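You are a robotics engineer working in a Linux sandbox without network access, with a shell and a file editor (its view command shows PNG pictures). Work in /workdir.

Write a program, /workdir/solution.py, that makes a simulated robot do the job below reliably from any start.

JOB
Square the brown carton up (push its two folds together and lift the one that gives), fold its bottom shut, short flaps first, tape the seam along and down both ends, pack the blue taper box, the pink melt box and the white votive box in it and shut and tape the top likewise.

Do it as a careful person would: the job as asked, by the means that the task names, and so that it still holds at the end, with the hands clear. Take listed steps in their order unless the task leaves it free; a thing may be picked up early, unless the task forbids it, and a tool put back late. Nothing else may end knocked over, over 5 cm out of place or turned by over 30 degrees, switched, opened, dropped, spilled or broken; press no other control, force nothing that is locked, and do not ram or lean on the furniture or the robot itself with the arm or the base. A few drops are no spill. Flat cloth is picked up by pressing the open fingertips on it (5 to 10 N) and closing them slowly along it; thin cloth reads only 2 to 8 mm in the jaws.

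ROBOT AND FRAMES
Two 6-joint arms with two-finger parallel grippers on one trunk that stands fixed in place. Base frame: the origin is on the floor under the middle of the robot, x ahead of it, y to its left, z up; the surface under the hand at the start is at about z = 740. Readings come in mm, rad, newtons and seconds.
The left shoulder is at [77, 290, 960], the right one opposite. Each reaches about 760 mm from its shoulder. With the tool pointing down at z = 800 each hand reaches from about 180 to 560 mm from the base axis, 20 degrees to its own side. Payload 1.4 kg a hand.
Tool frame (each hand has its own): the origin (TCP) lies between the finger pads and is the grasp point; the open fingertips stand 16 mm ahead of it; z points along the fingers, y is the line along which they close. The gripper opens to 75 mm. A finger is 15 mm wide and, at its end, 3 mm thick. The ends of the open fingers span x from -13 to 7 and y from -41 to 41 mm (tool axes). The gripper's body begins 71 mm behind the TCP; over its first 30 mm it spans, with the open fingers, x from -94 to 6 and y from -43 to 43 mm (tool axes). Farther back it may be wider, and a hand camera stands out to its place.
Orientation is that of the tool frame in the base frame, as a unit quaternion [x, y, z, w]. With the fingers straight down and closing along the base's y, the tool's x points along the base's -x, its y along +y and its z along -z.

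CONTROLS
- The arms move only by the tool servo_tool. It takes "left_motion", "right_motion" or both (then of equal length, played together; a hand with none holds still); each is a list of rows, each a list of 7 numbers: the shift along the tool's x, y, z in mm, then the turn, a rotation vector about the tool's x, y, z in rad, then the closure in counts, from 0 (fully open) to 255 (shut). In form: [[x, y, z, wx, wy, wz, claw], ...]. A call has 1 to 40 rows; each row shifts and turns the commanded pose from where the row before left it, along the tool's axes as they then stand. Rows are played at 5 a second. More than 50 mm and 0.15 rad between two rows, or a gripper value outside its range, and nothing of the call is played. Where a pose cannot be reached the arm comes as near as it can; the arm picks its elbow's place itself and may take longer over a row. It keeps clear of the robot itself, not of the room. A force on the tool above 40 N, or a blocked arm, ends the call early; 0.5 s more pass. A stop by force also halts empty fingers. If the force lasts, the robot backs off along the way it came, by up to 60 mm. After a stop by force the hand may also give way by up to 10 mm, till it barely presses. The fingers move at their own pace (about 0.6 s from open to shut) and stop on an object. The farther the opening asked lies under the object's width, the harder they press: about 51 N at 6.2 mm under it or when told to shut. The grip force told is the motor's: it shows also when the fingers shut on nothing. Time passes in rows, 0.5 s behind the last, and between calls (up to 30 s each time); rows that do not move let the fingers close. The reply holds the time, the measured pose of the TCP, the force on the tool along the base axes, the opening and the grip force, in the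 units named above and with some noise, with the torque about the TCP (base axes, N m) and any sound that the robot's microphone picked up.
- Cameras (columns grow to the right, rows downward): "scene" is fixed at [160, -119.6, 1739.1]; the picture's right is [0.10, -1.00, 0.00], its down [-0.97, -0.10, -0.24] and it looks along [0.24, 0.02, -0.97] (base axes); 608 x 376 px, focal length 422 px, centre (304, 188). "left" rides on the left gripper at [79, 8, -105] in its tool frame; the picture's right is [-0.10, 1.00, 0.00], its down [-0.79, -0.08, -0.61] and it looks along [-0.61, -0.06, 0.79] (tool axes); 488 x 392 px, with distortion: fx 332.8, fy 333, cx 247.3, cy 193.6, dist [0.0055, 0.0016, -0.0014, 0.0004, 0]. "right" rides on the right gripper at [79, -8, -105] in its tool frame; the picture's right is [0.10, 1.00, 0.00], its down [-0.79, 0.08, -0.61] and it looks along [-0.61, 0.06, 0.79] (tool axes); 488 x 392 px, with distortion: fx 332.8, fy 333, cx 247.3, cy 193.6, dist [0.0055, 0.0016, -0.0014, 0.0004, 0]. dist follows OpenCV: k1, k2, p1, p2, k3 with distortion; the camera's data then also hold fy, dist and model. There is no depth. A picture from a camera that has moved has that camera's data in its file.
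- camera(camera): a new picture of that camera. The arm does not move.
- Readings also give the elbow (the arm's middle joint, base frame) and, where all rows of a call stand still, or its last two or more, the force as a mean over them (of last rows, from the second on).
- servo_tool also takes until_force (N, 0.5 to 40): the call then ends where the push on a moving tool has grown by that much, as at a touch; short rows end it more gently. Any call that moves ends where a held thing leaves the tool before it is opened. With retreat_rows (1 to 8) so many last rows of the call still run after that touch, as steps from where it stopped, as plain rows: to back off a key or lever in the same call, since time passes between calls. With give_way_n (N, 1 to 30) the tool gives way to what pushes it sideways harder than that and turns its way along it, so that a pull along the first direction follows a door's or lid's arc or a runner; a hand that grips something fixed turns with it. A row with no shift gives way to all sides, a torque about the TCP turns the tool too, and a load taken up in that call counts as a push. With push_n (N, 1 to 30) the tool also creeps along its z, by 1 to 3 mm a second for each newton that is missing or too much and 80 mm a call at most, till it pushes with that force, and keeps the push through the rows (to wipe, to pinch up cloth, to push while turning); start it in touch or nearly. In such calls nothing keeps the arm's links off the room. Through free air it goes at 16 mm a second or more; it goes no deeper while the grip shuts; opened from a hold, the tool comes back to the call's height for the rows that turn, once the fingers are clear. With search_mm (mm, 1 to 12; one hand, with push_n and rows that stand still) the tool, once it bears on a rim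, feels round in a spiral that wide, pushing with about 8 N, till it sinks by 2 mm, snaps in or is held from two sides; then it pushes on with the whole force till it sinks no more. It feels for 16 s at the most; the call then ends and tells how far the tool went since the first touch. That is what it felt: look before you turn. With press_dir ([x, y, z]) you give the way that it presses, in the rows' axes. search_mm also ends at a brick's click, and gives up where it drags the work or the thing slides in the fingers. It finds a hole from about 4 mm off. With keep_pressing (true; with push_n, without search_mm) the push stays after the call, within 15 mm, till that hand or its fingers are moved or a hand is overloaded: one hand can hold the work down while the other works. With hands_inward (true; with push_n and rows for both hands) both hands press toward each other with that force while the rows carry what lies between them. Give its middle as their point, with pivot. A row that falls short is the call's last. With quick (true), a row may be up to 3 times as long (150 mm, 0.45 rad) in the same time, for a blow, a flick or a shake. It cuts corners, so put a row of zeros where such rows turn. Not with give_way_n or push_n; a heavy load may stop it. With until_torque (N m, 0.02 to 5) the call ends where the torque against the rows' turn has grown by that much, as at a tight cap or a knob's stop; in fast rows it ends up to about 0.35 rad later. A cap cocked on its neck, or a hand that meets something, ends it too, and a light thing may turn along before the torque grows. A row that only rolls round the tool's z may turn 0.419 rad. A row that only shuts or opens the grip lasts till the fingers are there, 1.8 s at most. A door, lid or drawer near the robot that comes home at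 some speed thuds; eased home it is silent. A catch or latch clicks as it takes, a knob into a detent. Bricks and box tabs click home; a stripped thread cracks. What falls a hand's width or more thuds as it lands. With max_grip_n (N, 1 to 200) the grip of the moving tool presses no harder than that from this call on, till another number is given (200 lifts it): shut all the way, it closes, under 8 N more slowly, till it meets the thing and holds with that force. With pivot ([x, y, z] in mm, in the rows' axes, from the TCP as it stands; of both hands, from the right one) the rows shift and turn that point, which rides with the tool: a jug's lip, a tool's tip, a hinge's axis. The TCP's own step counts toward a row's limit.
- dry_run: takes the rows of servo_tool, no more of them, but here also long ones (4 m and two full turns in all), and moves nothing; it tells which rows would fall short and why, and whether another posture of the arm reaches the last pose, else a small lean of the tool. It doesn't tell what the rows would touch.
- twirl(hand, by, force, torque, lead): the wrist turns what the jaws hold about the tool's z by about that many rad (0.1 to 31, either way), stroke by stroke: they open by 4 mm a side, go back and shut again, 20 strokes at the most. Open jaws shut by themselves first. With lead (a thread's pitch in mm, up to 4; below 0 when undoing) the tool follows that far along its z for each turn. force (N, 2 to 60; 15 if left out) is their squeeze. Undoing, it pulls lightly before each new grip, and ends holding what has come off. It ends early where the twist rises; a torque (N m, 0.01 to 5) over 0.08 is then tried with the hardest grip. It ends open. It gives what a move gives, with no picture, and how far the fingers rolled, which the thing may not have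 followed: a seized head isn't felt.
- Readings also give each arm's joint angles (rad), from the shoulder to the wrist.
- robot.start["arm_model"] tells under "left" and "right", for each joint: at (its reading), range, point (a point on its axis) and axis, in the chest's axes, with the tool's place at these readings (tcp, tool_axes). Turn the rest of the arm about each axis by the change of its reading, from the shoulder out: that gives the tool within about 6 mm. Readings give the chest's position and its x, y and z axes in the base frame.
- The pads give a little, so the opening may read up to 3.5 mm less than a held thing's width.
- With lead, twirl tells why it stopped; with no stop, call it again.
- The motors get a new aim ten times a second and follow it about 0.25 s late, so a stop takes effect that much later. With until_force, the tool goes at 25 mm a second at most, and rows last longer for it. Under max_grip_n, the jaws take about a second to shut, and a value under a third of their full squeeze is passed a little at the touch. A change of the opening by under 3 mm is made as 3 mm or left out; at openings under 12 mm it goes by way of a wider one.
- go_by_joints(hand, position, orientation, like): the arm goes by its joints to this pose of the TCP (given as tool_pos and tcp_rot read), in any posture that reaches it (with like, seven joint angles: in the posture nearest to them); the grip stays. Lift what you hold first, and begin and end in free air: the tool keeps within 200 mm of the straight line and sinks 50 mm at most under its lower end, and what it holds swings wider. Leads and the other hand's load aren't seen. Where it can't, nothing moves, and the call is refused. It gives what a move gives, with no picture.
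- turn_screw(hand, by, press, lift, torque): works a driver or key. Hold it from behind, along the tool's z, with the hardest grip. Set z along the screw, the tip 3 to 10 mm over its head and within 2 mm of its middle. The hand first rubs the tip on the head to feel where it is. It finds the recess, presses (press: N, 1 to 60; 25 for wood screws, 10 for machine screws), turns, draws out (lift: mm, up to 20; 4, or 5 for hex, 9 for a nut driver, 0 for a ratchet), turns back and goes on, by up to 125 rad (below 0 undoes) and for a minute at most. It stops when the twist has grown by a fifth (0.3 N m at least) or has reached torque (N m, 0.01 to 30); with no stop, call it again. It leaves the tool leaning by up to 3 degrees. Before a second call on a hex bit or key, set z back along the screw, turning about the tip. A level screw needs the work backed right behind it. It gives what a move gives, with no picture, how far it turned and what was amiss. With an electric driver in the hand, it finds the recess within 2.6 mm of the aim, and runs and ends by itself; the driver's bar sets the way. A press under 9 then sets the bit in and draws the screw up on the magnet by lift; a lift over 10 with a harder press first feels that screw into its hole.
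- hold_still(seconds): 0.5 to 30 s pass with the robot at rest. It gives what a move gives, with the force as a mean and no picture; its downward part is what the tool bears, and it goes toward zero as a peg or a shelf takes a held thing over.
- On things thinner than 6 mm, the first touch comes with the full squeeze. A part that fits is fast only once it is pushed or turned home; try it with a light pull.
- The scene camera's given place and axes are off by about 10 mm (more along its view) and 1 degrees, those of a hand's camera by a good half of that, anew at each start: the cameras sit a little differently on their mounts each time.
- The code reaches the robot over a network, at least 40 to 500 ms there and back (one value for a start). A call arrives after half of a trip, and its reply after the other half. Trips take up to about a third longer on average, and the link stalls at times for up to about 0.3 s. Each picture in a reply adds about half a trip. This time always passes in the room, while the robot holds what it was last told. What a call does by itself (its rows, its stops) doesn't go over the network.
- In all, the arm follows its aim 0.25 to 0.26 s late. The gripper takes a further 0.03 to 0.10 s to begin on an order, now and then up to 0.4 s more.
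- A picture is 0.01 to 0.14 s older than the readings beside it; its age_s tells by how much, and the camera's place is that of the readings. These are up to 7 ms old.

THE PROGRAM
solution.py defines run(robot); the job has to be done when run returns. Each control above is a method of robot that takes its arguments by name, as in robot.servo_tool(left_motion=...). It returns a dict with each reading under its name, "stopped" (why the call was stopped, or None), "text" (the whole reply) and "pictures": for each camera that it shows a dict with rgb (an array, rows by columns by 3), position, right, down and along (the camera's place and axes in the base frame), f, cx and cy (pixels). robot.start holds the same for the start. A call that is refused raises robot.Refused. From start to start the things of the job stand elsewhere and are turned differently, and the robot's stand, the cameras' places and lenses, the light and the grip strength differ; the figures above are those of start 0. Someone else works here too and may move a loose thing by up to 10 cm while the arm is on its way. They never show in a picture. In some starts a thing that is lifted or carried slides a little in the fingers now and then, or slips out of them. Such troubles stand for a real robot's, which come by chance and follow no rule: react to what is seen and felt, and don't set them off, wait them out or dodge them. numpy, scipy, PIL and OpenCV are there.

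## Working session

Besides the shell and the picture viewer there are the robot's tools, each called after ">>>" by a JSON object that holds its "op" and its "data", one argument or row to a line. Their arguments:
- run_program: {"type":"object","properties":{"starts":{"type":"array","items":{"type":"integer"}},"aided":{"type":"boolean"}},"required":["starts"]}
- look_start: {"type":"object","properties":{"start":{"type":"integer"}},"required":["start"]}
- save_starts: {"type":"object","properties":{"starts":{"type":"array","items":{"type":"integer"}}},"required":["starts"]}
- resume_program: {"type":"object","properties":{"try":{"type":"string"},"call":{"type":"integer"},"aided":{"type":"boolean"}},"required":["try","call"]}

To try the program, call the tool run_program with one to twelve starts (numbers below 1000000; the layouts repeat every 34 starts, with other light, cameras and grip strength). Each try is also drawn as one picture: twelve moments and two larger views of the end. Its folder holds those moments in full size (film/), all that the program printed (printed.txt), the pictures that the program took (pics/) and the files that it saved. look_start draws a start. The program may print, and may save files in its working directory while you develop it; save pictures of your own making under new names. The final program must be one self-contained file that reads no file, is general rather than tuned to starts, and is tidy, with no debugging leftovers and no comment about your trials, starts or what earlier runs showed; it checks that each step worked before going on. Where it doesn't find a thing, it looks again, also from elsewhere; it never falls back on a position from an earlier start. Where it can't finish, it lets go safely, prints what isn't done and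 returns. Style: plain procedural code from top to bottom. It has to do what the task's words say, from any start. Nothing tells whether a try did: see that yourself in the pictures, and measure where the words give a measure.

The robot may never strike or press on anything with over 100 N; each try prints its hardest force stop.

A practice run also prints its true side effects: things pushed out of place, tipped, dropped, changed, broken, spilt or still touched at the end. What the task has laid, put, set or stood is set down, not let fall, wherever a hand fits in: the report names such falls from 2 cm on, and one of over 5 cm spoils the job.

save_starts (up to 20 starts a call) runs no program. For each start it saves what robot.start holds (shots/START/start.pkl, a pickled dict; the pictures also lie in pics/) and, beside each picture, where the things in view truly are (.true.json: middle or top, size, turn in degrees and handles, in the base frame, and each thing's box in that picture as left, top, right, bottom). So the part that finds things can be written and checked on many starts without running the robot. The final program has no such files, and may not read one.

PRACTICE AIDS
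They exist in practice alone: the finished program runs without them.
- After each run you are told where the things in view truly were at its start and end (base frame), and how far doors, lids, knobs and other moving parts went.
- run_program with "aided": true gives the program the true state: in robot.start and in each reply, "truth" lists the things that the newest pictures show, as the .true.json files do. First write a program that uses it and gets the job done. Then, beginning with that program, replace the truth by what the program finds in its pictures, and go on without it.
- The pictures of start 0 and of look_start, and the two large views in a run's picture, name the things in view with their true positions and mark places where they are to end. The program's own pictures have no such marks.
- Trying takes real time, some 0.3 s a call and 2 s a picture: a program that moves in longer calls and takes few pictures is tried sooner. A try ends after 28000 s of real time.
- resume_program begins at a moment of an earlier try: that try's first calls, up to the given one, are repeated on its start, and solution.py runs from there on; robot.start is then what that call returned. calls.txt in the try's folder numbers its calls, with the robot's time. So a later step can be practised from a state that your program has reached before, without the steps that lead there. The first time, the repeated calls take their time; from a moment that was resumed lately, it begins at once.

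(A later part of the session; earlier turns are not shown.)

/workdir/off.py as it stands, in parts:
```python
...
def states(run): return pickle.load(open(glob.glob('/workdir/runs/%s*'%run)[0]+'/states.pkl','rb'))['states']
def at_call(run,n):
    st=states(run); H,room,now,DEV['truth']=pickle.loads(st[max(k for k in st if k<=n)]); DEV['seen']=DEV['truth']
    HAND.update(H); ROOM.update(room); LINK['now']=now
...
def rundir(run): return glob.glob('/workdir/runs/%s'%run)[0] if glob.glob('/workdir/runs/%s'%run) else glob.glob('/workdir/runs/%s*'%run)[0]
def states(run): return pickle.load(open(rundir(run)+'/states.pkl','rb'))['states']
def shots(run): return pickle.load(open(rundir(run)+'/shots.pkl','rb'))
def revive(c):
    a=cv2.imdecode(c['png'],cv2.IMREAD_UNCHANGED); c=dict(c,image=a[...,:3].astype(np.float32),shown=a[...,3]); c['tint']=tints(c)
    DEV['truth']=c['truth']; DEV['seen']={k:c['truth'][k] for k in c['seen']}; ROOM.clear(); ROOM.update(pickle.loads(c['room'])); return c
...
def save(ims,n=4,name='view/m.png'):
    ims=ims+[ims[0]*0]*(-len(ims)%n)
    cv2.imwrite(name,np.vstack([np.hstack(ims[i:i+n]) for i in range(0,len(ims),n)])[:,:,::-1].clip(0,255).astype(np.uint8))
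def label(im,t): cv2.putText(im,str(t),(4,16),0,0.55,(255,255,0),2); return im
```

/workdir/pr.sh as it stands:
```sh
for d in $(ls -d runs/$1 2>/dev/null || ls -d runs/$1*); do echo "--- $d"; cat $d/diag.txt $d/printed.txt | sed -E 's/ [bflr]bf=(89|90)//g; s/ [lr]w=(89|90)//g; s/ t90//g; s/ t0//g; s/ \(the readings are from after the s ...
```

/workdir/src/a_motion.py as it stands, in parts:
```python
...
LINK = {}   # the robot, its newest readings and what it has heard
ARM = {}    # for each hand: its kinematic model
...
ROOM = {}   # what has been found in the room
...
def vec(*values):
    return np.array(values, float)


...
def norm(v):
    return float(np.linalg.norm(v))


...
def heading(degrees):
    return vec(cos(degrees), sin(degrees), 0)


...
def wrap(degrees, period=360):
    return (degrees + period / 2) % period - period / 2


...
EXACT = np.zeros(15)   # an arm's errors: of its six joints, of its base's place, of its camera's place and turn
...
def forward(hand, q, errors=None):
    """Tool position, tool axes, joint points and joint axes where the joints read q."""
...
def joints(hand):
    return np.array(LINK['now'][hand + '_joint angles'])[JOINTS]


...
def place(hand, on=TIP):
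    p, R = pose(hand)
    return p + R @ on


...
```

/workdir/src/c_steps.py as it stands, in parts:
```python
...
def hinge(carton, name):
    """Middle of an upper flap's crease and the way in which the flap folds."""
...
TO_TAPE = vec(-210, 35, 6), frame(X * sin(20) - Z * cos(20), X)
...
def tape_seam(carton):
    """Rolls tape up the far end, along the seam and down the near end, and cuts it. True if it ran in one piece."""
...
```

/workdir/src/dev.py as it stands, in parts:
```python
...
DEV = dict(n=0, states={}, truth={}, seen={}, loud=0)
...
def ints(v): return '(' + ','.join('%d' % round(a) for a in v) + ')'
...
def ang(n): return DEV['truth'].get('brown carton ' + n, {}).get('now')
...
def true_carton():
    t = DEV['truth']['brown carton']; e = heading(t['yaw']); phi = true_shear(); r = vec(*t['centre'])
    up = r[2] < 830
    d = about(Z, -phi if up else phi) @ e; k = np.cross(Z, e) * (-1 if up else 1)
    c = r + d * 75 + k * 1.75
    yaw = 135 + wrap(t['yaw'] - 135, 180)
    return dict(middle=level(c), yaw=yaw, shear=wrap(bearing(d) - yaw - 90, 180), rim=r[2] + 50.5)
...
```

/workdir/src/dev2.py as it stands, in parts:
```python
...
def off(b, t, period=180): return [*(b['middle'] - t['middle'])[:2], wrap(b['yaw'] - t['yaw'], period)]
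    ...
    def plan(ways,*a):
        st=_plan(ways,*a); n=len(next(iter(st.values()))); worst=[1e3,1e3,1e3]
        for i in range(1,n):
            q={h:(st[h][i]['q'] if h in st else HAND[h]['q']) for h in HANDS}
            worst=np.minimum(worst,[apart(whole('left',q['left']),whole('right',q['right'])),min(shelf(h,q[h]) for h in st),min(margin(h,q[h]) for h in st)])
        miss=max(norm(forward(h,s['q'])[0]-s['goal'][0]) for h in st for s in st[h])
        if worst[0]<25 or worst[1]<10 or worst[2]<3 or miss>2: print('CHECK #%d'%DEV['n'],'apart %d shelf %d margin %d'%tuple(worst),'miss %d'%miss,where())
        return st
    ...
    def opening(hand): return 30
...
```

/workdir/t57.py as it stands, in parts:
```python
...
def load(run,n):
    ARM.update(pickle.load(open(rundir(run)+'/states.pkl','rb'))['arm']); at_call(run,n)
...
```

View /workdir/runs/094_start88/film.png

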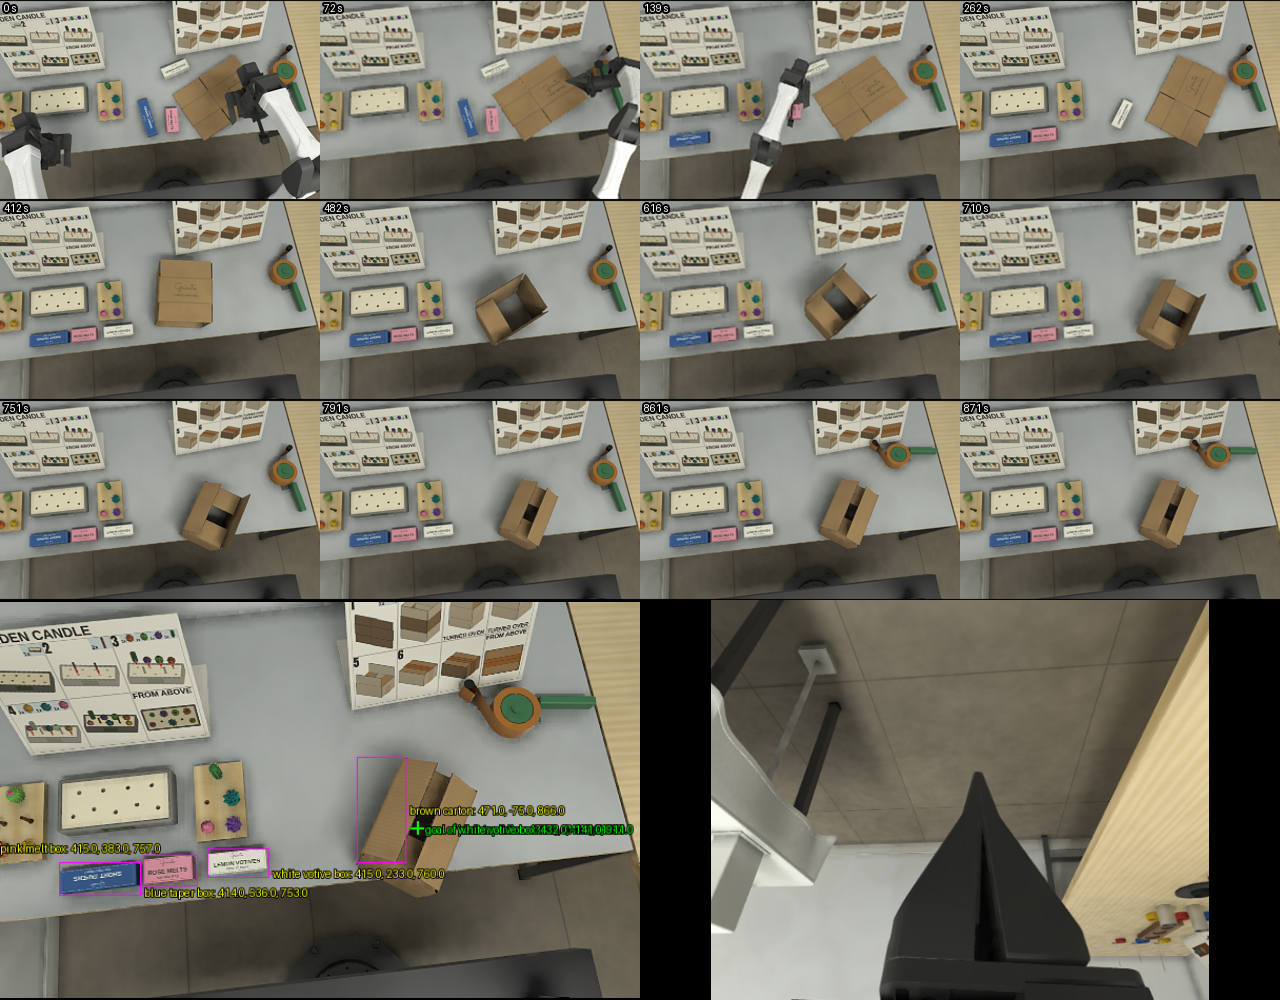

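```bash
cd /workdir && cat > t71.py <<'E'
exec(open('off.py').read())
import sys,collections
out=collections.defaultdict(list)
for d in sorted(glob.glob('/workdir/runs/09[0134]_*')):
    run=d.split('/')[-1]
    try: S=shots(run); old=pickle.load(open(d+'/states.pkl','rb'))
    except Exception as e: continue
    wh=old.get('where')
    if not wh: continue
    S=[c for c in S if c['name']=='scene' and 'carton' in pickle.loads(c['room']) and 'brown carton' in c['seen']]
    for a,b in zip(S,S[1:]):
        fs={wh.get(n,'').split(':')[0] for n in range(a['n']+1,b['n'])}&{'fold_flap','crease_flap','carry','hold_shut','tape_seam','shove_contents','lower_box','turn_over','align'}
        if len(fs)!=1: continue
        ts=[]
        for c in (a,b):
            DEV['truth']=c['truth']; DEV['seen']={k:c['truth'][k] for k in c['seen']}; t=true_carton()
            part='bottom' if t['rim']>900 else 'top'
            t['ang']=[ang('%s %s flap'%(k,part)) or 0 for k in ('left','right','front','back')]; ts.append(t)
        room=pickle.loads(a['room'])['carton']; f=fs.pop(); al,ac=heading(ts[0]['yaw']),heading(ts[0]['yaw']+90); dd=ts[1]['middle']-ts[0]['middle']
        key=(f,part,tuple(room['bends']) if f in('fold_flap','crease_flap') else '')
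        out[key].append('%s:%s'%(run[1:3]+'/'+run.split('start')[1],ints([dd@al,dd@ac,wrap(ts[1]['yaw']-ts[0]['yaw'],180)])))
for k in sorted(out,key=str):
    if k[0] not in('carry','turn_over','align'): print(k,' '.join(out[k]))
E
python t71.py
```

```text
('crease_flap', 'bottom', (60, 0, 0, 0)) 90/27:(11,-5,1) 90/33:(9,-11,3) 90/7:(4,3,-3) 90/7:(-1,2,-5) 91/1:(12,5,-1) 91/1:(8,0,-1) 91/1:(2,3,-4) 91/1:(4,3,-3) 91/1:(6,-7,-1) 91/11:(-283,712,52) 91/16:(6,-5,-2) 91/2:(1,-7,0) 91/22:(-14,2,1) 91/22:(-7,-2,0) 91/22:(-3,-7,0) 91/23:(5,-6,-2) 91/26:(4,3,-2) 91/26:(5,5,-5) 91/26:(6,1,-3) 91/26:(-3,4,-6) 91/5:(6,-10,1) 94/71:(9,-10,1) 94/78:(-8,1,-3) 94/79:(12,-14,3) 94/83:(5,-6,-1) 94/86:(5,-9,-2) 94/87:(7,-3,0) 94/88:(8,-4,1)
('crease_flap', 'bottom', (85, 60, 0, 0)) 90/27:(-3,4,2) 90/33:(-8,0,1) 90/7:(-2,2,2) 91/1:(-12,2,0) 91/1:(-111,28,6) 91/1:(-1,-4,0) 91/16:(-52,11,-3) 91/16:(-3,-1,2) 91/2:(-5,-3,2) 91/22:(-20,-1,0) 91/23:(-29,-1,-1) 91/23:(0,-1,2) 91/26:(-82,6,2) 91/26:(-3,0,2) 91/5:(-4,-3,0) 94/71:(2,3,9) 94/78:(-7,0,2) 94/79:(-5,-6,-2) 94/83:(-11,0,0) 94/86:(-9,-8,-3) 94/87:(-9,-1,0) 94/88:(-7,-6,-1)
('crease_flap', 'top', (60, 0, 0, 0)) 90/33:(9,0,-1) 90/33:(2,-1,-2) 93/5:(3,1,-1) 94/78:(1,-4,-1) 94/78:(0,-1,-1) 94/78:(-1,0,-1) 94/78:(0,-1,-1)
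('crease_flap', 'top', (85, 60, 0, 0)) 93/5:(2,-2,0)
('fold_flap', 'bottom', (0, 0, 0, 0)) 90/27:(25,4,-4) 90/33:(37,2,-2) 90/7:(31,4,-5) 91/1:(27,3,-11) 91/11:(34,-4,-7) 91/16:(21,3,-3) 91/2:(31,3,-8) 91/22:(25,4,-6) 91/23:(29,8,-7) 91/26:(37,0,-5) 91/5:(24,2,-8) 94/71:(-16,1,-1) 94/72:(36,-1,-9) 94/77:(31,8,-2) 94/78:(30,4,-7) 94/79:(22,3,-6) 94/80:(34,-4,-6) 94/81:(34,5,-4) 94/83:(22,-1,-7) 94/86:(33,4,-9) 94/87:(-15,8,-4) 94/88:(32,0,-9) 94/93:(31,10,-1)
('fold_flap', 'bottom', (60, 0, 0, 0)) 94/72:(42,-2,-2) 94/72:(36,-1,3) 94/77:(38,-1,-2) 94/77:(34,0,1) 94/80:(34,4,4) 94/80:(39,0,6) 94/81:(34,-7,5) 94/81:(31,0,7) 94/86:(24,5,-1) 94/88:(22,-2,1) 94/93:(36,4,11) 94/93:(35,0,2)
('fold_flap', 'bottom', (85, 0, 0, 0)) 90/27:(-15,1,1) 90/33:(-30,-2,0) 90/7:(-27,2,-1) 91/1:(-27,0,0) 91/16:(-21,-3,0) 91/2:(-22,-2,0) 91/22:(-30,-3,0) 91/23:(-18,-1,3) 91/26:(-26,-1,1) 91/5:(-21,-1,0) 94/71:(-23,-2,0) 94/78:(-23,1,-2) 94/79:(-28,-2,1) 94/83:(11,0,1) 94/86:(-30,-2,1) 94/87:(-19,-2,1) 94/88:(-23,-3,1)
('fold_flap', 'bottom', (85, 60, 0, 0)) 94/86:(-27,1,0)
('fold_flap', 'bottom', (85, 85, 0, 0)) 90/27:(-4,45,2) 90/33:(5,43,2) 90/7:(2,47,2) 91/1:(2,52,2) 91/16:(2,50,3) 91/2:(6,41,2) 91/22:(3,52,2) 91/23:(1,45,2) 91/26:(4,40,1) 91/5:(3,42,3) 94/71:(4,59,1) 94/78:(3,53,3) 94/79:(3,48,2) 94/83:(2,48,3) 94/86:(7,54,2) 94/87:(8,49,2) 94/88:(7,43,3)
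('fold_flap', 'bottom', (85, 85, 0, 40)) 90/27:(-3,-16,-2) 90/33:(-2,-13,0) 90/7:(2,-30,-2) 91/1:(1,-30,-1) 91/16:(-1,-27,1) 91/2:(2,-33,-1) 91/22:(0,-17,0) 91/23:(-1,-15,-1) 91/26:(-1,-16,-1) 91/5:(-1,-13,-1) 94/71:(-2,53,2) 94/71:(2,47,3) 94/78:(-1,23,5) 94/78:(-1,-11,-1) 94/79:(1,47,2) 94/79:(-1,51,2) 94/83:(-4,46,2) 94/83:(-4,45,0) 94/86:(-2,26,4) 94/86:(0,-14,-1) 94/87:(-6,46,4) 94/87:(-3,39,8) 94/88:(-1,17,2) 94/88:(-1,-14,1)
('fold_flap', 'top', (0, 0, 0, 0)) 90/33:(0,0,0) 93/5:(-1,-1,-1) 94/78:(1,0,-1)
('fold_flap', 'top', (85, 0, 0, 0)) 93/5:(-1,0,0)
('fold_flap', 'top', (85, 85, 0, 0)) 93/5:(-1,16,1)
('hold_shut', 'bottom', '') 91/2:(-17,43,2) 94/78:(1,0,0) 94/86:(1,0,-1) 94/88:(0,-1,0)
('lower_box', 'top', '') 90/33:(1,-3,-1) 90/33:(0,0,0) 90/33:(0,0,0) 93/5:(1,-2,0) 93/5:(0,0,0) 93/5:(0,0,0) 94/78:(-1,-2,0) 94/78:(0,0,0) 94/78:(1,0,1)
('shove_contents', 'top', '') 93/5:(-5,0,2)
('tape_seam', 'bottom', '') 94/78:(4,-5,2) 94/88:(-4,2,0)
```

```bash
cd /workdir && cat > t72.py <<'E'
exec(open('off.py').read())
import sys
for d in sorted(glob.glob('/workdir/runs/%s_*'%sys.argv[1])):
    run=d.split('/')[-1]
    old=pickle.load(open(d+'/states.pkl','rb')); wh=old.get('where') or {}
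    last={}; ev=[]
    for n in sorted(old['states']):
        H,room,now,truth=pickle.loads(old['states'][n])
        if 'carton' in room and 'gun home' in room: break
        for k,t in truth.items():
            if not (k.endswith(' box') or k=='brown carton' or 'gun' in k): continue
            if k=='brown carton' and ('carton' in room): continue
            p=vec(*t['centre'])
            if k in last and norm(p-last[k][1])>6:
                fs=[wh.get(m,'').split(':')[0] for m in range(last[k][0]+1,n+1)]
                fs=[f for f in dict.fromkeys(fs) if f not in('shoot','park','mark','anchor','grip','')]
                if not set(fs)&{'drag_flat','square_up','pin_lower_layer','stand_up','lay_box'} and not (k.endswith('box') and H['left']['load'] is not None) and not('gun' in k and H['right']['load'] is not None):
                    ev.append('#%d %s %s->%s %s'%(n,k.split()[0],ints([*last[k][1][:2],last[k][2]]),ints([*p[:2],t['yaw']]),'/'.join(f[:4] for f in fs)))
            if k not in last or norm(p-last[k][1])>6 or 1: last[k]=(n if k not in last or norm(p-last[k][1])>0.01 or 1 else last[k][0],p,t['yaw'])
    print(run,'; '.join(ev))
E
python t72.py 094 | cut -c1-900
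```

```text
094_start71 #68 white (612,90,-90)->(512,100,-115) hook
094_start72 #68 white (728,294,58)->(622,308,37) hook; #72 white (622,308,37)->(564,261,35) hook; #76 white (564,261,35)->(515,225,34) hook
094_start77 #57 blue (640,112,-19)->(616,49,14) hook; #61 blue (616,49,14)->(576,95,-4) hook; #61 white (683,4,2)->(644,17,-11) hook; #65 blue (576,95,-4)->(537,121,-10) hook; #80 white (644,17,-11)->(607,72,-26) hook; #84 white (607,72,-26)->(582,22,12) hook; #88 white (582,22,12)->(471,7,2) hook
094_start78 #68 white (613,126,-169)->(507,111,-172) hook; #117 brown (477,10,-91)->(490,18,-100) ; #128 brown (496,-59,124)->(495,-56,124) lift
094_start79 #59 blue (622,74,-148)->(558,32,-147) hook; #63 blue (558,32,-147)->(521,6,-147) hook; #67 blue (521,6,-147)->(481,31,-155) hook; #82 white (624,-40,1)->(587,8,-21) hook; #86 white (587,8,-21)->(565,41,-41) hook; #90 white (565,41,-41)->(530,-13,-6) hook; #94 white (530,-13,-6)->(447,-4,-5) hook; #143 brown (479,-51,-90)->(506,-38,-106) 
094_start80 #59 blue (521,78,-33)->(485,23,-29) hook; #74 white (702,-30,24)->(662,-12,-5) hook; #78 white (662,-12,-5)->(616,42,-30) hook; #82 white (616,42,-30)->(573,-27,11) hook; #86 white (573,-27,11)->(465,-57,12) hook; #90 white (465,-57,12)->(451,2,7) hook; #145 brown (526,-58,-90)->(538,-45,-100) 
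094_start81 #68 white (700,106,105)->(600,84,118) hook; #72 white (600,84,118)->(535,48,158) hook; #76 white (535,48,158)->(478,75,157) hook; #125 brown (520,-42,-89)->(539,-29,-101) 
094_start83 #71 white (553,79,2)->(484,77,4) hook; #125 brown (480,-44,-91)->(495,-35,-101) 
094_start86 #47 blue (398,200,2)->(420,254,-2) take; #51 blue (420,254,-2)->(423,268,-6) lift; #77 white (628,174,-110)->(534,191,-120) hook
094_start87 #71 white (546,51,79)->(488,61,62) hook; #121 brown (474,-50,-91)->(497,-35,-105) 
094_start88 #56 pink (436,-2,177)->(479,37,180) take; #57 pink (479,37,180)->(500,57,180) take; #60 pink (500,57,180)->(504,65,173) lift; #75 white (672,-43,-72)->(653,-42,-58) hook; #79 brown (491,-165,-63)->(478,-176,-56) hook; #79 white (653,-42,-58)->(598,-51,-35) hook; #83 brown (478,-176,-56)->(446,-221,-35) hook; #83 white (598,-51,-35)->(533,-82,-19) hook; #87 white (533,-82,-19)->(528,0,-36) hook; #91 white (528,0,-36)->(467,39,-33) hook; #141 brown (510,-58,-87)->(531,-46,-99) 
094_start93 #58 blue (471,296,-12)->(476,237,-7) take; #59 blue (476,237,-7)->(477,218,-6) take; #77 white (659,198,-13)->(646,168,15) hook; #81 white (646,168,15)->(538,128,22) hook
```

```bash
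cd /workdir && for s in 72 77 80 81 88 79 71 78 83 86 87 93; do G='!!|stopped|leant|reach|NOT FOUND|heard: (thud|click)|lying|== (2|5|6|7) ' V='moved meanwhile|body' W=130 sh pr.sh 094_start$s | sed -E 's/ \[[0-9:]+\].*//; s/ fit\(/ (/' | tr '\n' ';' | cut -c1-1100; echo; done
```

```text
--- runs/094_start72; #44 101s == 2 put a box aside; #89 224s == 5 square the carton up;#91 s lying  (522,-153,-83,2) err(-4,-4,0,0) (60,89);#100 s lying  (512,-41,-93,2) err(-3,-3,0,-1) (56,99);#126 s lying  (522,-28,-92,83) err(-2,-4,0,1) (48,99); #127 339s == 6 stand the carton up;#128 s lying  (522,-28,-92,83) err(-2,-3,0,1) (47,99); #139 372s == 7 fold the near short bottom flap; #203 503s == 7 GAVE UP;

--- runs/094_start77; #44 102s == 2 put a box aside; #101 298s == 5 square the carton up;#103 s lying  (511,-212,-98,2) err(0,-1,0,0) (52,100);#112 s lying  (511,-130,-93,2) err(0,-1,1,0) (55,100);#138 s lying  (522,-119,-94,84) err(1,1,1,0) (48,99); #139 421s == 6 stand the carton up;#140 s lying  (522,-119,-94,84) err(1,1,1,0) (49,99); #151 454s == 7 fold the near short bottom flap; #215 586s == 7 GAVE UP;

--- runs/094_start80; #46 95s == 2 put a box aside; #103 291s == 5 square the carton up;#105 s lying  (476,-305,-99,2) err(-2,-2,-1,0) (46,84);#115 s lying  (517,-140,-91,2) err(-1,-2,1,-2) (54,99);#146 s lying  (525,-119,-100,85) err(0,-1,0,0) (47,99); #147 420s == 6 stand the carton up;#148 s lying  (525,-119,-100,85) err(0,-2,0,1) (47,100); #159 451s == 7 fold the near short bottom flap;   #189 fold_flap:1138 the right forearm leant on something, up to 5 N;   #190 fold_flap:1138 the right forearm leant on something, up to 5 N;   #215 fold_flap:1138 the right forearm leant on something, up to 5 N;   #216 fold_flap:1138 the right forearm leant on something, up to 6 N;   #217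 fold_flap:1138 the right forearm leant on something, up to 8 N;   #218 fold_flap:1140 the right forearm leant on something, up to 8 N; #223 578s == 7 GAVE UP;

--- runs/094_start81; #44 107s == 2 put a box aside; #89 242s == 5 square the carton up;#91 s lying  (528,-180,-90,2) err(-3,-1,-1,0) (42,99);#100 s lying  (511,-128,-91,2) err(-3,0,-1,0) (42,99);#126 s lying  (525,-103,-101,85) err(-2,0,-1,1) (40,99); #127 366s == 6 stand the carton up;#128 s lying  (525,-103,-101,85) err(-2,1,-1,1) (40,99); #139 401s == 7 fold the near short bottom flap;   #195 fold_flap:1138 the right forearm leant on something, up to 4 N; #203 539s == 7 GAVE UP;

--- runs/094_start88; #42 89s == 2 put a box aside; #104 285s == 5 square the carton up;#106 s lying  (507,-264,-35,2) err(1,-1,0,0) (58,86);#116 s lying  (506,-141,-89,2) err(3,-2,0,-2) (54,99);#142 s lying  (519,-120,-99,84) err(3,-2,0,1) (46,99); #143 412s == 6 stand the carton up;#144 s lying  (519,-120,-99,84) err(2,-2,0,1) (47,99); #155 446s == 7 fold the near short bottom flap;   #341 tape_seam:1374 heard: thud | stopped in row 16 (right hand): the held thing left the tool;!! #343 tape the bottom: the right hand was held up with its load tape:1595 tape_seam:1374 travel:470;!! #348 tape the bottom: a pose is out of reach shift_gun:1563 travel:466 route:443;!! #351 tape the bottom: a pose is out of reach shift_gun:1563 travel:466 route:443;!! #354 tape the bottom: a pose is out of reach shift_gun:1563 travel:466 route:443;GAVE UP at 13 tape the bottom a pose is out of reach [7, 11, 13, 13, 13, 13];

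--- runs/094_start79; #46 113s == 2 put a box aside; #107 345s == 5 square the carton up;#109 s lying  (434,-269,-86,2) err(-1,-1,0,0) (56,85);#118 s lying  (465,-141,-93,2) err(0,0,0,-1) (54,99);#144 s lying  (485,-110,-106,85) err(1,0,0,1) (46,100); #145 475s == 6 stand the carton up;#146 s lying  (485,-110,-106,85) err(1,0,0,1) (45,100); #157 510s == 7 fold the near short bottom flap;   #219 work:1160 stopped in row 4 (right hand): the held thing left the tool;

--- runs/094_start71; #44 102s == 2 put a box aside; #81 203s == 5 square the carton up;#83 s lying  (469,-218,-78,2) err(-1,-3,0,-1) (65,99);#92 s lying  (466,-131,-93,2) err(-1,-4,0,0) (65,99);#118 s lying  (474,-124,-91,54) err(-2,-4,0,4) (51,100);!! #118 square the carton up: the carton did not stay open open_carton:1528;#121 s lying  (474,-124,-91,54) err(-2,-4,0,4) (51,100);#137 s lying  (476,-123,-91,89) err(-1,-3,0,1) (48,100); #138 381s == 6 stand the carton up;#139 s lying  (476,-123,-91,89) err(-1,-3,0,1) (48,100); #150 414s == 7 fold the near short bottom flap;   #213 work:1160 stopped in row 4 (right hand): the held thing left the tool;

--- runs/094_start78; #44 104s == 2 put a box aside; #81 199s == 5 square the carton up;#83 s lying  (434,-160,-91,2) err(5,-4,1,-2) (58,97);#92 s lying  (464,-79,-94,2) err(3,-5,0,0) (59,99);#118 s lying  (477,-56,-100,84) err(5,-5,1,2) (48,100); #119 321s == 6 stand the carton up;#120 s lying  (477,-56,-100,84) err(5,-4,1,1) (47,100); #131 355s == 7 fold the near short bottom flap;   #158 work:1160 stopped in row 4 (right hand): the held thing left the tool;   #198 work:1160 stopped in row 4 (right hand): the held thing left the tool;   #407 grip:372 the left forearm leant on something, up to 5 N;   #408 lower_box:1300 the left forearm leant on something, up to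 5 N;!! #488 crease that flap: the flap at the near end did not give crease_short:1546 crease_flap:1174;!! #507 crease that flap: the flap at the near end did not give crease_short:1546 crease_flap:1174;!! #526 crease that flap: the flap at the near end did not give crease_short:1546 crease_flap:1174;!! #545 crease that flap: the flap at the near end did not give crease_short:1546 crease_flap:1174;!! #564 crease that flap: th

--- runs/094_start83; #47 113s == 2 put a box aside; #84 204s == 5 square the carton up;#86 s lying  (406,-193,-102,2) err(-1,-1,0,0) (74,100);#95 s lying  (468,-136,-94,2) err(-1,0,0,0) (70,100);#126 s lying  (481,-109,-101,84) err(0,1,1,1) (55,96); #127 339s == 6 stand the carton up;#128 s lying  (481,-109,-101,84) err(0,0,1,1) (55,96); #139 373s == 7 fold the near short bottom flap;   #165 work:1160 stopped in row 4 (right hand): the held thing left the tool;

--- runs/094_start86; #44 106s == 2 put a box aside; #90 218s == 5 square the carton up;#92 s lying  (428,-130,-90,2) err(0,0,1,0) (64,100);#101 s lying  (428,-130,-90,2) err(40,45,-4,0) (62,100);#127 s lying  (428,-130,-90,84) err(56,67,-9,1) (49,99); #128 341s == 6 stand the carton up;#129 s lying  (428,-130,-90,84) err(56,68,-10,0) (48,99); #140 375s == 7 fold the near short bottom flap;   #184 work:1160 stopped in row 4 (right hand): the held thing left the tool;!! #379 tape the bottom: a move fell short tape:1595 tape_seam:1398 fly:1369;!! #389 tape the bottom: a move fell short seek_gun:1453 seek:876 park:485;!! #397 tape the bottom: a move fell short seek_gun:1453 seek:876 park:485;!! #405 tape the bottom: a move fell short seek_gun:1453 seek:876 park:485;

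--- runs/094_start87; #47 112s == 2 put a box aside; #85 210s == 5 square the carton up;#87 s lying  (389,-212,-90,2) err(-1,-1,0,0) (65,100);#96 s lying  (464,-137,-92,2) err(-1,-1,0,-1) (60,99);#122 s lying  (478,-107,-105,84) err(-2,-8,1,4) (37,97); #123 336s == 6 stand the carton up;#124 s lying  (478,-107,-105,84) err(-3,-8,1,4) (38,96); #135 374s == 7 fold the near short bottom flap;

--- runs/094_start93; #44 120s == 2 put a box aside; #94 268s == 5 square the carton up;#96 s lying  (514,-135,-87,2) err(0,1,1,4) (60,100);#105 s lying  (510,-33,-93,2) err(-2,1,0,4) (57,100);#131 s lying  (519,-23,-91,85) err(0,-8,1,3) (43,99); #132 400s == 6 stand the carton up;#133 s lying  (519,-23,-91,85) err(0,-8,1,3) (42,99); #144 437s == 7 fold the near short bottom flap; #208 588s == 7 GAVE UP;
```

```bash
cd /workdir && cat > t73.py <<'E'
exec(open('off.py').read())
import sys
for d in sorted(glob.glob('/workdir/runs/09[34]_*')):
    run=d.split('/')[-1]
    old=pickle.load(open(d+'/states.pkl','rb')); wh=old.get('where') or {}; ARM.update(old['arm']); line=''; 
    for n in sorted(old['states']):
        f=wh.get(n,'').split(':')[0]
        if f=='crease_flap' and line: print(run[4:],line); line=''
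        if f=='work':
            at_call(run,n); c=ROOM['carton']; name='near end' if c['bends'][0]<80 else 'far end'; cr,inw=hinge(c,name); p=place('right')-cr
            part='bottom' if c['rim']>900 else 'top'
            if p[2]<-25: line+=(' ' if line else '#%d %s %s '%(n,part[0],name[0]))+'(%d,%d w%d f%d)'%(p@inw,p[2],opening('right'),LINK['now']['right_finger_force'])
    if line: print(run[4:],line)
E
python t73.py
```

```text
start5 #439 t n (22,-40 w50 f0) (17,-47 w44 f1) (12,-48 w34 f0) (11,-48 w30 f20) (14,-46 w35 f1) (17,-34 w44 f1)
start5 #485 t f (13,-25 w57 f0) (17,-39 w49 f0) (15,-51 w43 f0) (11,-52 w33 f4) (10,-51 w31 f22) (13,-49 w36 f0) (17,-35 w44 f2)
start71 #173 b n (13,-26 w58 f0) (19,-46 w50 f1) (15,-59 w43 f0) (11,-58 w32 f1) (4,-57 w24 f1) (11,-52 w36 f1) (13,-30 w44 f1)
start71 #209 b f (17,-46 w57 f0) (16,-60 w49 f1) (16,-61 w43 f1) (8,-60 w34 f2) (9,-54 w22 f2) (11,-52 w36 f1) (13,-37 w44 f1)
start78 #154 b n (15,-40 w58 f0) (17,-57 w50 f0) (14,-58 w42 f1) (9,-58 w33 f2) (8,-50 w24 f1) (10,-51 w36 f0) (11,-32 w44 f0)
start78 #194 b f (14,-35 w58 f0) (16,-56 w50 f1) (15,-62 w43 f1) (9,-62 w34 f2) (7,-53 w23 f1) (11,-50 w35 f1) (13,-33 w44 f1)
start78 #479 t n (14,-28 w57 f0) (17,-44 w49 f0) (14,-55 w44 f0) (12,-56 w36 f11) (10,-55 w34 f21) (11,-49 w34 f1) (16,-30 w44 f1)
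start78 #498 t n (14,-27 w58 f0) (16,-43 w50 f0) (15,-53 w44 f1) (12,-53 w34 f6) (11,-52 w33 f22) (12,-52 w36 f1) (16,-32 w44 f0)
start78 #517 t n (14,-29 w58 f0) (18,-43 w50 f0) (17,-55 w44 f0) (13,-55 w35 f9) (12,-54 w34 f20) (15,-50 w34 f1) (15,-29 w44 f0)
start78 #536 t n (13,-29 w58 f0) (18,-46 w50 f0) (16,-54 w45 f0) (12,-55 w35 f9) (11,-54 w34 f21) (13,-48 w34 f1) (14,-29 w44 f0)
start78 #555 t n (14,-27 w58 f0) (17,-43 w50 f0) (14,-52 w44 f0) (12,-53 w35 f7) (11,-53 w33 f20) (14,-49 w33 f1) (14,-33 w44 f1)
start79 #180 b n (17,-37 w57 f0) (19,-53 w50 f0) (18,-60 w44 f0) (12,-60 w33 f1) (2,-58 w23 f1) (9,-52 w36 f1) (14,-34 w44 f0)
start79 #216 b f (14,-40 w57 f0) (18,-62 w50 f0) (16,-63 w43 f0) (11,-47 w33 f2) (5,-52 w23 f1) (10,-50 w36 f1) (13,-33 w44 f1)
start83 #162 b n (14,-30 w57 f0) (17,-47 w49 f1) (18,-60 w44 f0) (13,-50 w32 f1) (6,-52 w22 f2) (11,-50 w35 f0) (14,-34 w43 f0)
start83 #201 b f (11,-26 w58 f0) (19,-41 w50 f0) (15,-55 w45 f0) (12,-57 w33 f1) (8,-57 w24 f2) (12,-51 w35 f1) (13,-33 w44 f1)
start86 #181 b n (16,-38 w57 f0) (17,-57 w50 f0) (18,-60 w44 f0) (11,-51 w33 f1) (6,-53 w22 f2) (10,-52 w35 f1) (14,-36 w44 f1)
start86 #249 b f (14,-38 w57 f0) (19,-59 w50 f1) (18,-63 w44 f0) (12,-62 w33 f1) (1,-60 w22 f1) (10,-53 w36 f1) (12,-34 w44 f1)
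start87 #159 b n (19,-37 w50 f0) (16,-50 w43 f0) (12,-52 w33 f1) (6,-52 w24 f1) (15,-49 w35 f1) (15,-33 w44 f1)
start87 #195 b f (14,-30 w57 f0) (17,-50 w50 f1) (17,-58 w42 f0) (12,-60 w33 f0) (2,-60 w22 f1) (10,-52 w36 f1) (14,-35 w44 f1)
start88 #196 b n (14,-49 w57 f0) (17,-63 w50 f1) (16,-68 w44 f0) (13,-68 w34 f1) (7,-65 w23 f2) (10,-54 w35 f1) (11,-33 w43 f0)
start88 #241 b f (16,-47 w57 f0) (18,-62 w49 f0) (18,-66 w43 f1) (10,-65 w33 f0) (3,-64 w23 f2) (13,-56 w36 f1) (13,-30 w44 f1)
```

```bash
cd /workdir && cat > t74.py <<'E'
exec(open('off.py').read())
import sys
run=sys.argv[1]; old=pickle.load(open(rundir(run)+'/states.pkl','rb')); ARM.update(old['arm'])
for n in range(int(sys.argv[2]),int(sys.argv[3])+1):
    if n in old['states']:
        at_call(run,n); q=joints('right'); p,R,pts,ax=forward('right',q,EXACT)
        print(n,old['where'][n].split(':')[0][:6],'q',ints(np.degrees(q)),'tcp',ints(p),'z',ints(100*R[:,2]),'x',ints(100*R[:,0]),'elbow',ints(pts[2]),'J4',ints(pts[3]),'J5',ints(pts[4]),'J6',ints(pts[5]))
E
python t74.py 094_start86 374 392; echo; python t74.py 094_start78 322 332; python t74.py 093_start5 578 586
```

```text
374 tape_s q (96,-34,141,1,143,-43) tcp (186,-30,1091) z (74,64,-18) x (48,-70,-53) elbow (72,-427,1179) J4 (48,-176,1166) J5 (40,-94,1182) J6 (67,-83,1138)
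375 tape_s q (97,-33,140,0,145,-43) tcp (180,-27,1090) z (75,64,-17) x (48,-70,-53) elbow (75,-422,1182) J4 (43,-172,1165) J5 (33,-90,1180) J6 (61,-80,1136)
376 tape_s q (98,-33,139,1,145,-41) tcp (174,-22,1097) z (74,66,-17) x (47,-67,-57) elbow (78,-421,1182) J4 (41,-172,1172) J5 (29,-90,1188) J6 (57,-79,1144)
377 tape_s q (99,-32,138,2,146,-41) tcp (173,-23,1098) z (74,65,-17) x (48,-69,-54) elbow (78,-420,1183) J4 (40,-171,1174) J5 (28,-89,1188) J6 (56,-78,1145)
379 anchor q (106,-24,135,0,153,-38) tcp (142,-1,1092) z (75,64,-16) x (49,-70,-53) elbow (84,-385,1201) J4 (15,-144,1169) J5 (-7,-64,1179) J6 (23,-55,1136)
381 lift_o q (106,-24,135,0,153,-38) tcp (142,-1,1091) z (75,64,-16) x (49,-70,-53) elbow (84,-385,1201) J4 (15,-144,1168) J5 (-7,-64,1178) J6 (23,-55,1135)
382 park q (106,-24,135,0,154,-38) tcp (142,-1,1091) z (75,64,-16) x (49,-70,-53) elbow (84,-384,1201) J4 (15,-144,1168) J5 (-8,-64,1178) J6 (23,-55,1135)
384 anchor q (106,-24,135,0,154,-38) tcp (142,-1,1091) z (75,64,-16) x (49,-70,-53) elbow (84,-384,1201) J4 (15,-144,1168) J5 (-8,-64,1178) J6 (23,-55,1135)
387 anchor q (106,-24,135,0,154,-38) tcp (142,-1,1091) z (75,64,-16) x (49,-69,-53) elbow (84,-384,1201) J4 (15,-144,1168) J5 (-8,-64,1178) J6 (23,-55,1135)
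389 anchor q (106,-24,135,0,154,-38) tcp (142,-1,1092) z (75,65,-16) x (49,-69,-53) elbow (84,-384,1201) J4 (15,-144,1169) J5 (-8,-64,1179) J6 (22,-55,1136)
392 anchor q (106,-24,135,0,154,-38) tcp (142,0,1092) z (75,65,-16) x (49,-69,-53) elbow (84,-384,1201) J4 (15,-143,1169) J5 (-8,-63,1179) J6 (22,-54,1136)

322 tape_s q (88,-32,142,1,136,-48) tcp (212,-31,1071) z (74,62,-25) x (49,-76,-44) elbow (56,-421,1183) J4 (64,-170,1158) J5 (67,-87,1168) J6 (93,-79,1122)
323 tape_s q (90,-32,141,3,136,-42) tcp (199,-23,1072) z (72,65,-25) x (47,-71,-53) elbow (60,-421,1183) J4 (60,-170,1163) J5 (60,-86,1174) J6 (85,-77,1128)
324 tape_s q (93,-31,141,0,140,-47) tcp (195,-22,1079) z (74,64,-22) x (51,-74,-44) elbow (66,-416,1186) J4 (53,-165,1160) J5 (49,-82,1172) J6 (76,-73,1127)
325 tape_s q (100,-23,144,-6,147,-45) tcp (168,-6,1047) z (75,63,-22) x (52,-75,-41) elbow (74,-383,1203) J4 (33,-145,1131) J5 (19,-62,1137) J6 (48,-56,1093)
326 tape_s q (97,-25,145,-6,146,-47) tcp (180,-15,1047) z (76,62,-22) x (51,-77,-39) elbow (72,-392,1199) J4 (41,-151,1130) J5 (30,-69,1137) J6 (59,-62,1093)
327 tape_s q (96,-28,145,-6,144,-47) tcp (185,-18,1052) z (75,63,-22) x (51,-75,-42) elbow (71,-402,1194) J4 (45,-158,1133) J5 (36,-75,1143) J6 (64,-68,1098)
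328 tape_s q (94,-29,146,-6,141,-47) tcp (189,-19,1050) z (73,65,-23) x (52,-74,-43) elbow (68,-407,1191) J4 (50,-162,1133) J5 (44,-79,1144) J6 (71,-71,1099)
329 tape_s q (95,-25,150,-12,142,-47) tcp (187,-17,1024) z (74,63,-23) x (51,-75,-41) elbow (68,-392,1199) J4 (47,-157,1109) J5 (40,-74,1117) J6 (67,-67,1072)
330 tape_s q (96,-22,154,-19,144,-46) tcp (185,-18,1002) z (74,63,-23) x (51,-76,-41) elbow (68,-379,1205) J4 (46,-157,1087) J5 (37,-74,1095) J6 (65,-67,1050)
331 tape_s q (82,-35,148,-1,127,-36) tcp (219,-38,1032) z (70,65,-29) x (38,-69,-62) elbow (41,-431,1176) J4 (77,-184,1136) J5 (88,-102,1145) J6 (111,-93,1098)
332 tape_s q (85,-34,145,2,129,-34) tcp (207,-30,1040) z (69,66,-30) x (38,-68,-63) elbow (49,-427,1179) J4 (70,-178,1146) J5 (77,-95,1154) J6 (100,-87,1107)
578 tape_s q (92,7,139,-38,145,-40) tcp (199,74,975) z (80,58,-18) x (40,-73,-56) elbow (58,-247,1222) J4 (51,-60,1052) J5 (48,22,1067) J6 (76,31,1023)
579 tape_s q (90,6,141,-40,144,-42) tcp (210,67,975) z (80,57,-17) x (40,-73,-55) elbow (60,-251,1222) J4 (59,-67,1050) J5 (59,15,1066) J6 (87,24,1022)
580 tape_s q (90,5,141,-40,143,-42) tcp (213,64,978) z (80,57,-17) x (40,-72,-56) elbow (60,-257,1223) J4 (62,-71,1052) J5 (62,11,1069) J6 (90,20,1026)
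581 tape_s q (89,5,142,-41,141,-42) tcp (215,63,978) z (79,59,-17) x (41,-71,-57) elbow (61,-259,1223) J4 (64,-74,1051) J5 (66,8,1069) J6 (94,18,1025)
582 tape_s q (89,9,144,-46,142,-43) tcp (213,64,959) z (79,59,-17) x (41,-72,-57) elbow (61,-240,1221) J4 (62,-73,1032) J5 (63,9,1050) J6 (91,19,1006)
583 tape_s q (90,14,145,-53,143,-42) tcp (212,65,935) z (80,58,-17) x (40,-72,-57) elbow (60,-215,1216) J4 (61,-71,1009) J5 (62,11,1026) J6 (90,20,982)
584 tape_s q (80,-3,147,-39,131,-31) tcp (246,43,975) z (76,61,-20) x (29,-61,-74) elbow (61,-292,1224) J4 (94,-102,1061) J5 (108,-22,1079) J6 (133,-10,1034)
585 tape_s q (82,-3,144,-33,131,-27) tcp (233,49,973) z (75,62,-24) x (26,-61,-75) elbow (61,-294,1224) J4 (87,-96,1070) J5 (98,-14,1083) J6 (123,-5,1037)
586 tape_s q (82,-13,127,-5,131,-28) tcp (233,52,1078) z (75,62,-24) x (27,-61,-74) elbow (55,-340,1217) J4 (87,-94,1174) J5 (99,-12,1188) J6 (123,-2,1142)
```

View /workdir/runs/094_start86/film.png

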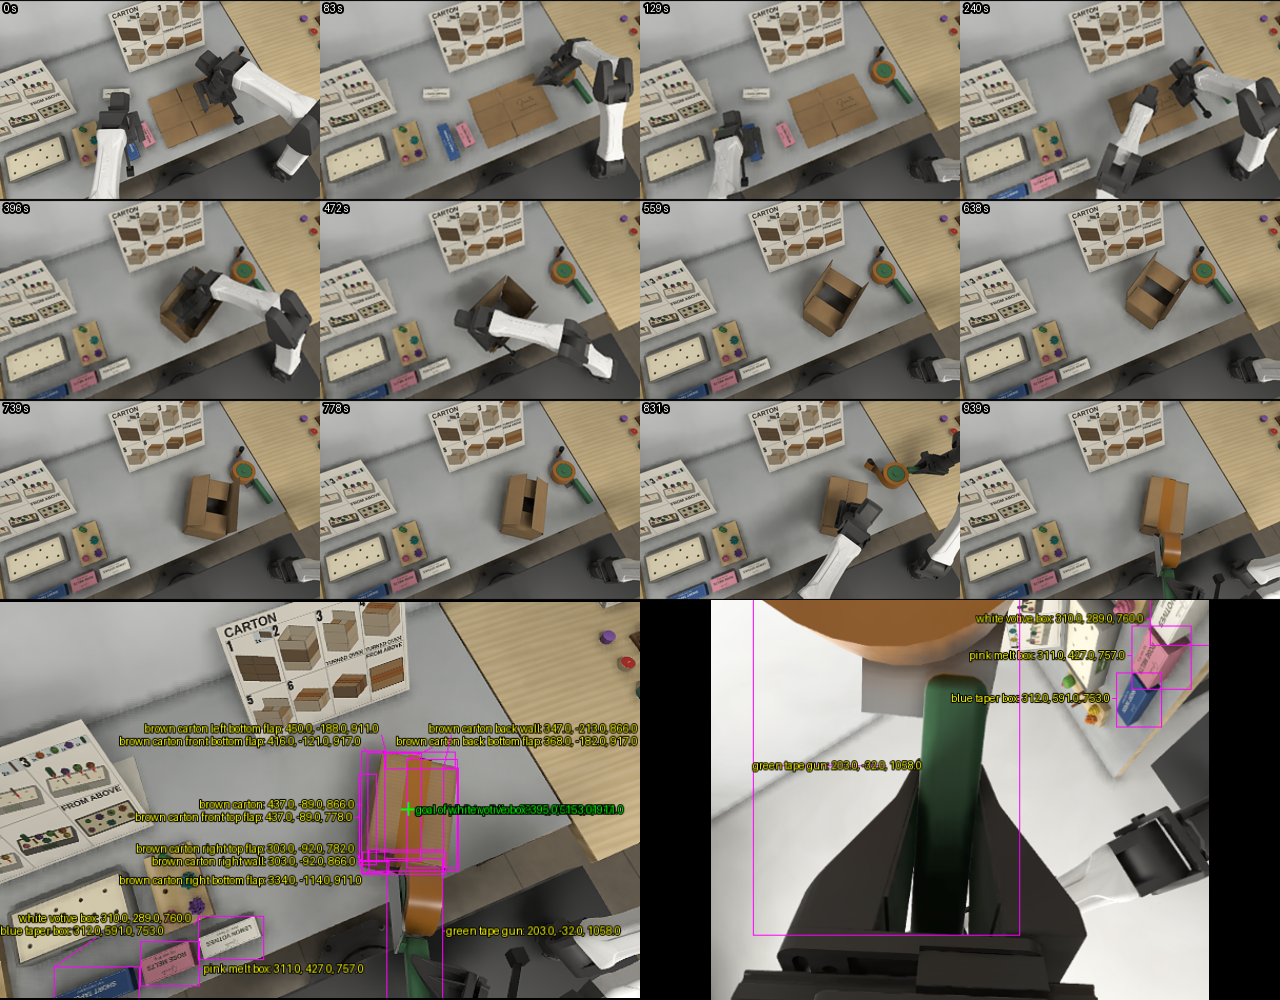

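```bash
cd /workdir && cat > t75.py <<'E'
exec(open('off.py').read())
import sys
run=sys.argv[1]; n=int(sys.argv[2]); old=pickle.load(open(rundir(run)+'/states.pkl','rb')); ARM.update(old['arm']); at_call(run,n)
class Stop(Exception): pass
def fake(ways,**k):
    st=plan(ways,30,0.11,k.get('swing',False),True)['right']
    for i,s in enumerate(st[::2]):
        p,R=s['goal']; G=R@TO_TAPE[1].T; print(2*i,'tcp',ints(p),'hub',ints(p+G@(vec(-109,62,0)-TO_TAPE[0])),'roller',ints(p-G@TO_TAPE[0]),'gx',ints(100*G[:,0]),'gz',ints(100*G[:,2]),ints(np.degrees(s['q'])))
    raise Stop
move=fake
try: tape_seam(ROOM['carton'])
except Stop: pass
E
python t75.py 094_start88 340; python - <<'E'
exec(open('/workdir/off.py').read())
ims=[]
for c in shots('094_start78'):
    if c['by'][-1]=='peek': ims.append(label(revive(c)['image'].copy(),c['n']))
save(ims,2)
E
```

```text
0 tcp (423,-523,865) hub (433,-419,859) roller (529,-339,859) gx (35,94,0) gz (0,0,100) (-46,45,73,66,71,63)
2 tcp (433,-532,918) hub (445,-429,902) roller (541,-349,903) gx (36,93,-6) gz (-10,10,99) (-46,37,72,66,71,63)
4 tcp (439,-536,972) hub (453,-435,948) roller (549,-355,951) gx (37,92,-12) gz (-20,20,96) (-46,30,71,66,71,63)
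6 tcp (438,-534,1028) hub (456,-436,995) roller (552,-356,999) gx (39,91,-17) gz (-29,30,91) (-46,23,70,66,71,64)
8 tcp (433,-527,1084) hub (454,-433,1042) roller (550,-352,1049) gx (41,88,-22) gz (-38,39,84) (-46,16,68,66,71,64)
10 tcp (437,-511,1117) hub (453,-420,1069) roller (540,-330,1075) gx (34,90,-27) gz (-49,42,77) (-44,13,67,65,69,60)
12 tcp (455,-492,1129) hub (457,-404,1074) roller (525,-299,1076) gx (19,92,-34) gz (-61,38,69) (-41,13,64,64,66,52)
14 tcp (471,-473,1142) hub (461,-391,1077) roller (508,-275,1072) gx (4,90,-42) gz (-72,32,61) (-38,14,62,62,63,44)
16 tcp (485,-453,1154) hub (466,-380,1080) roller (493,-259,1066) gx (-8,85,-52) gz (-82,24,53) (-35,14,59,61,61,36)
18 tcp (498,-432,1166) hub (474,-372,1084) roller (481,-249,1058) gx (-18,77,-61) gz (-89,14,43) (-32,15,57,59,58,28)
20 tcp (511,-410,1179) hub (485,-364,1088) roller (474,-245,1049) gx (-24,66,-71) gz (-94,2,34) (-29,16,54,57,55,20)
22 tcp (522,-388,1192) hub (499,-356,1095) roller (473,-246,1041) gx (-27,54,-80) gz (-96,-11,25) (-26,16,52,56,52,12)
24 tcp (532,-365,1205) hub (516,-347,1103) roller (480,-248,1035) gx (-25,40,-88) gz (-96,-24,16) (-23,17,49,54,49,4)
26 tcp (541,-341,1220) hub (536,-336,1115) roller (495,-251,1032) gx (-19,27,-94) gz (-92,-37,8) (-20,18,47,53,46,-4)
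28 tcp (548,-317,1235) hub (557,-322,1131) roller (516,-253,1034) gx (-9,15,-98) gz (-87,-50,1) (-16,18,45,51,43,-12)
30 tcp (553,-291,1251) hub (578,-303,1150) roller (543,-250,1042) gx (3,5,-100) gz (-78,-62,-5) (-13,19,42,50,40,-20)
32 tcp (556,-264,1268) hub (598,-281,1173) roller (573,-242,1057) gx (18,-3,-98) gz (-68,-73,-10) (-10,20,40,48,37,-28)
34 tcp (557,-236,1286) hub (615,-254,1201) roller (605,-227,1079) gx (34,-8,-94) gz (-55,-82,-13) (-7,20,37,47,34,-35)
36 tcp (560,-222,1266) hub (619,-239,1181) roller (607,-216,1058) gx (34,-8,-94) gz (-50,-86,-11) (-6,20,42,46,33,-39)
38 tcp (560,-222,1205) hub (604,-237,1111) roller (571,-212,993) gx (18,-6,-98) gz (-51,-86,-4) (-6,19,53,46,33,-39)
```

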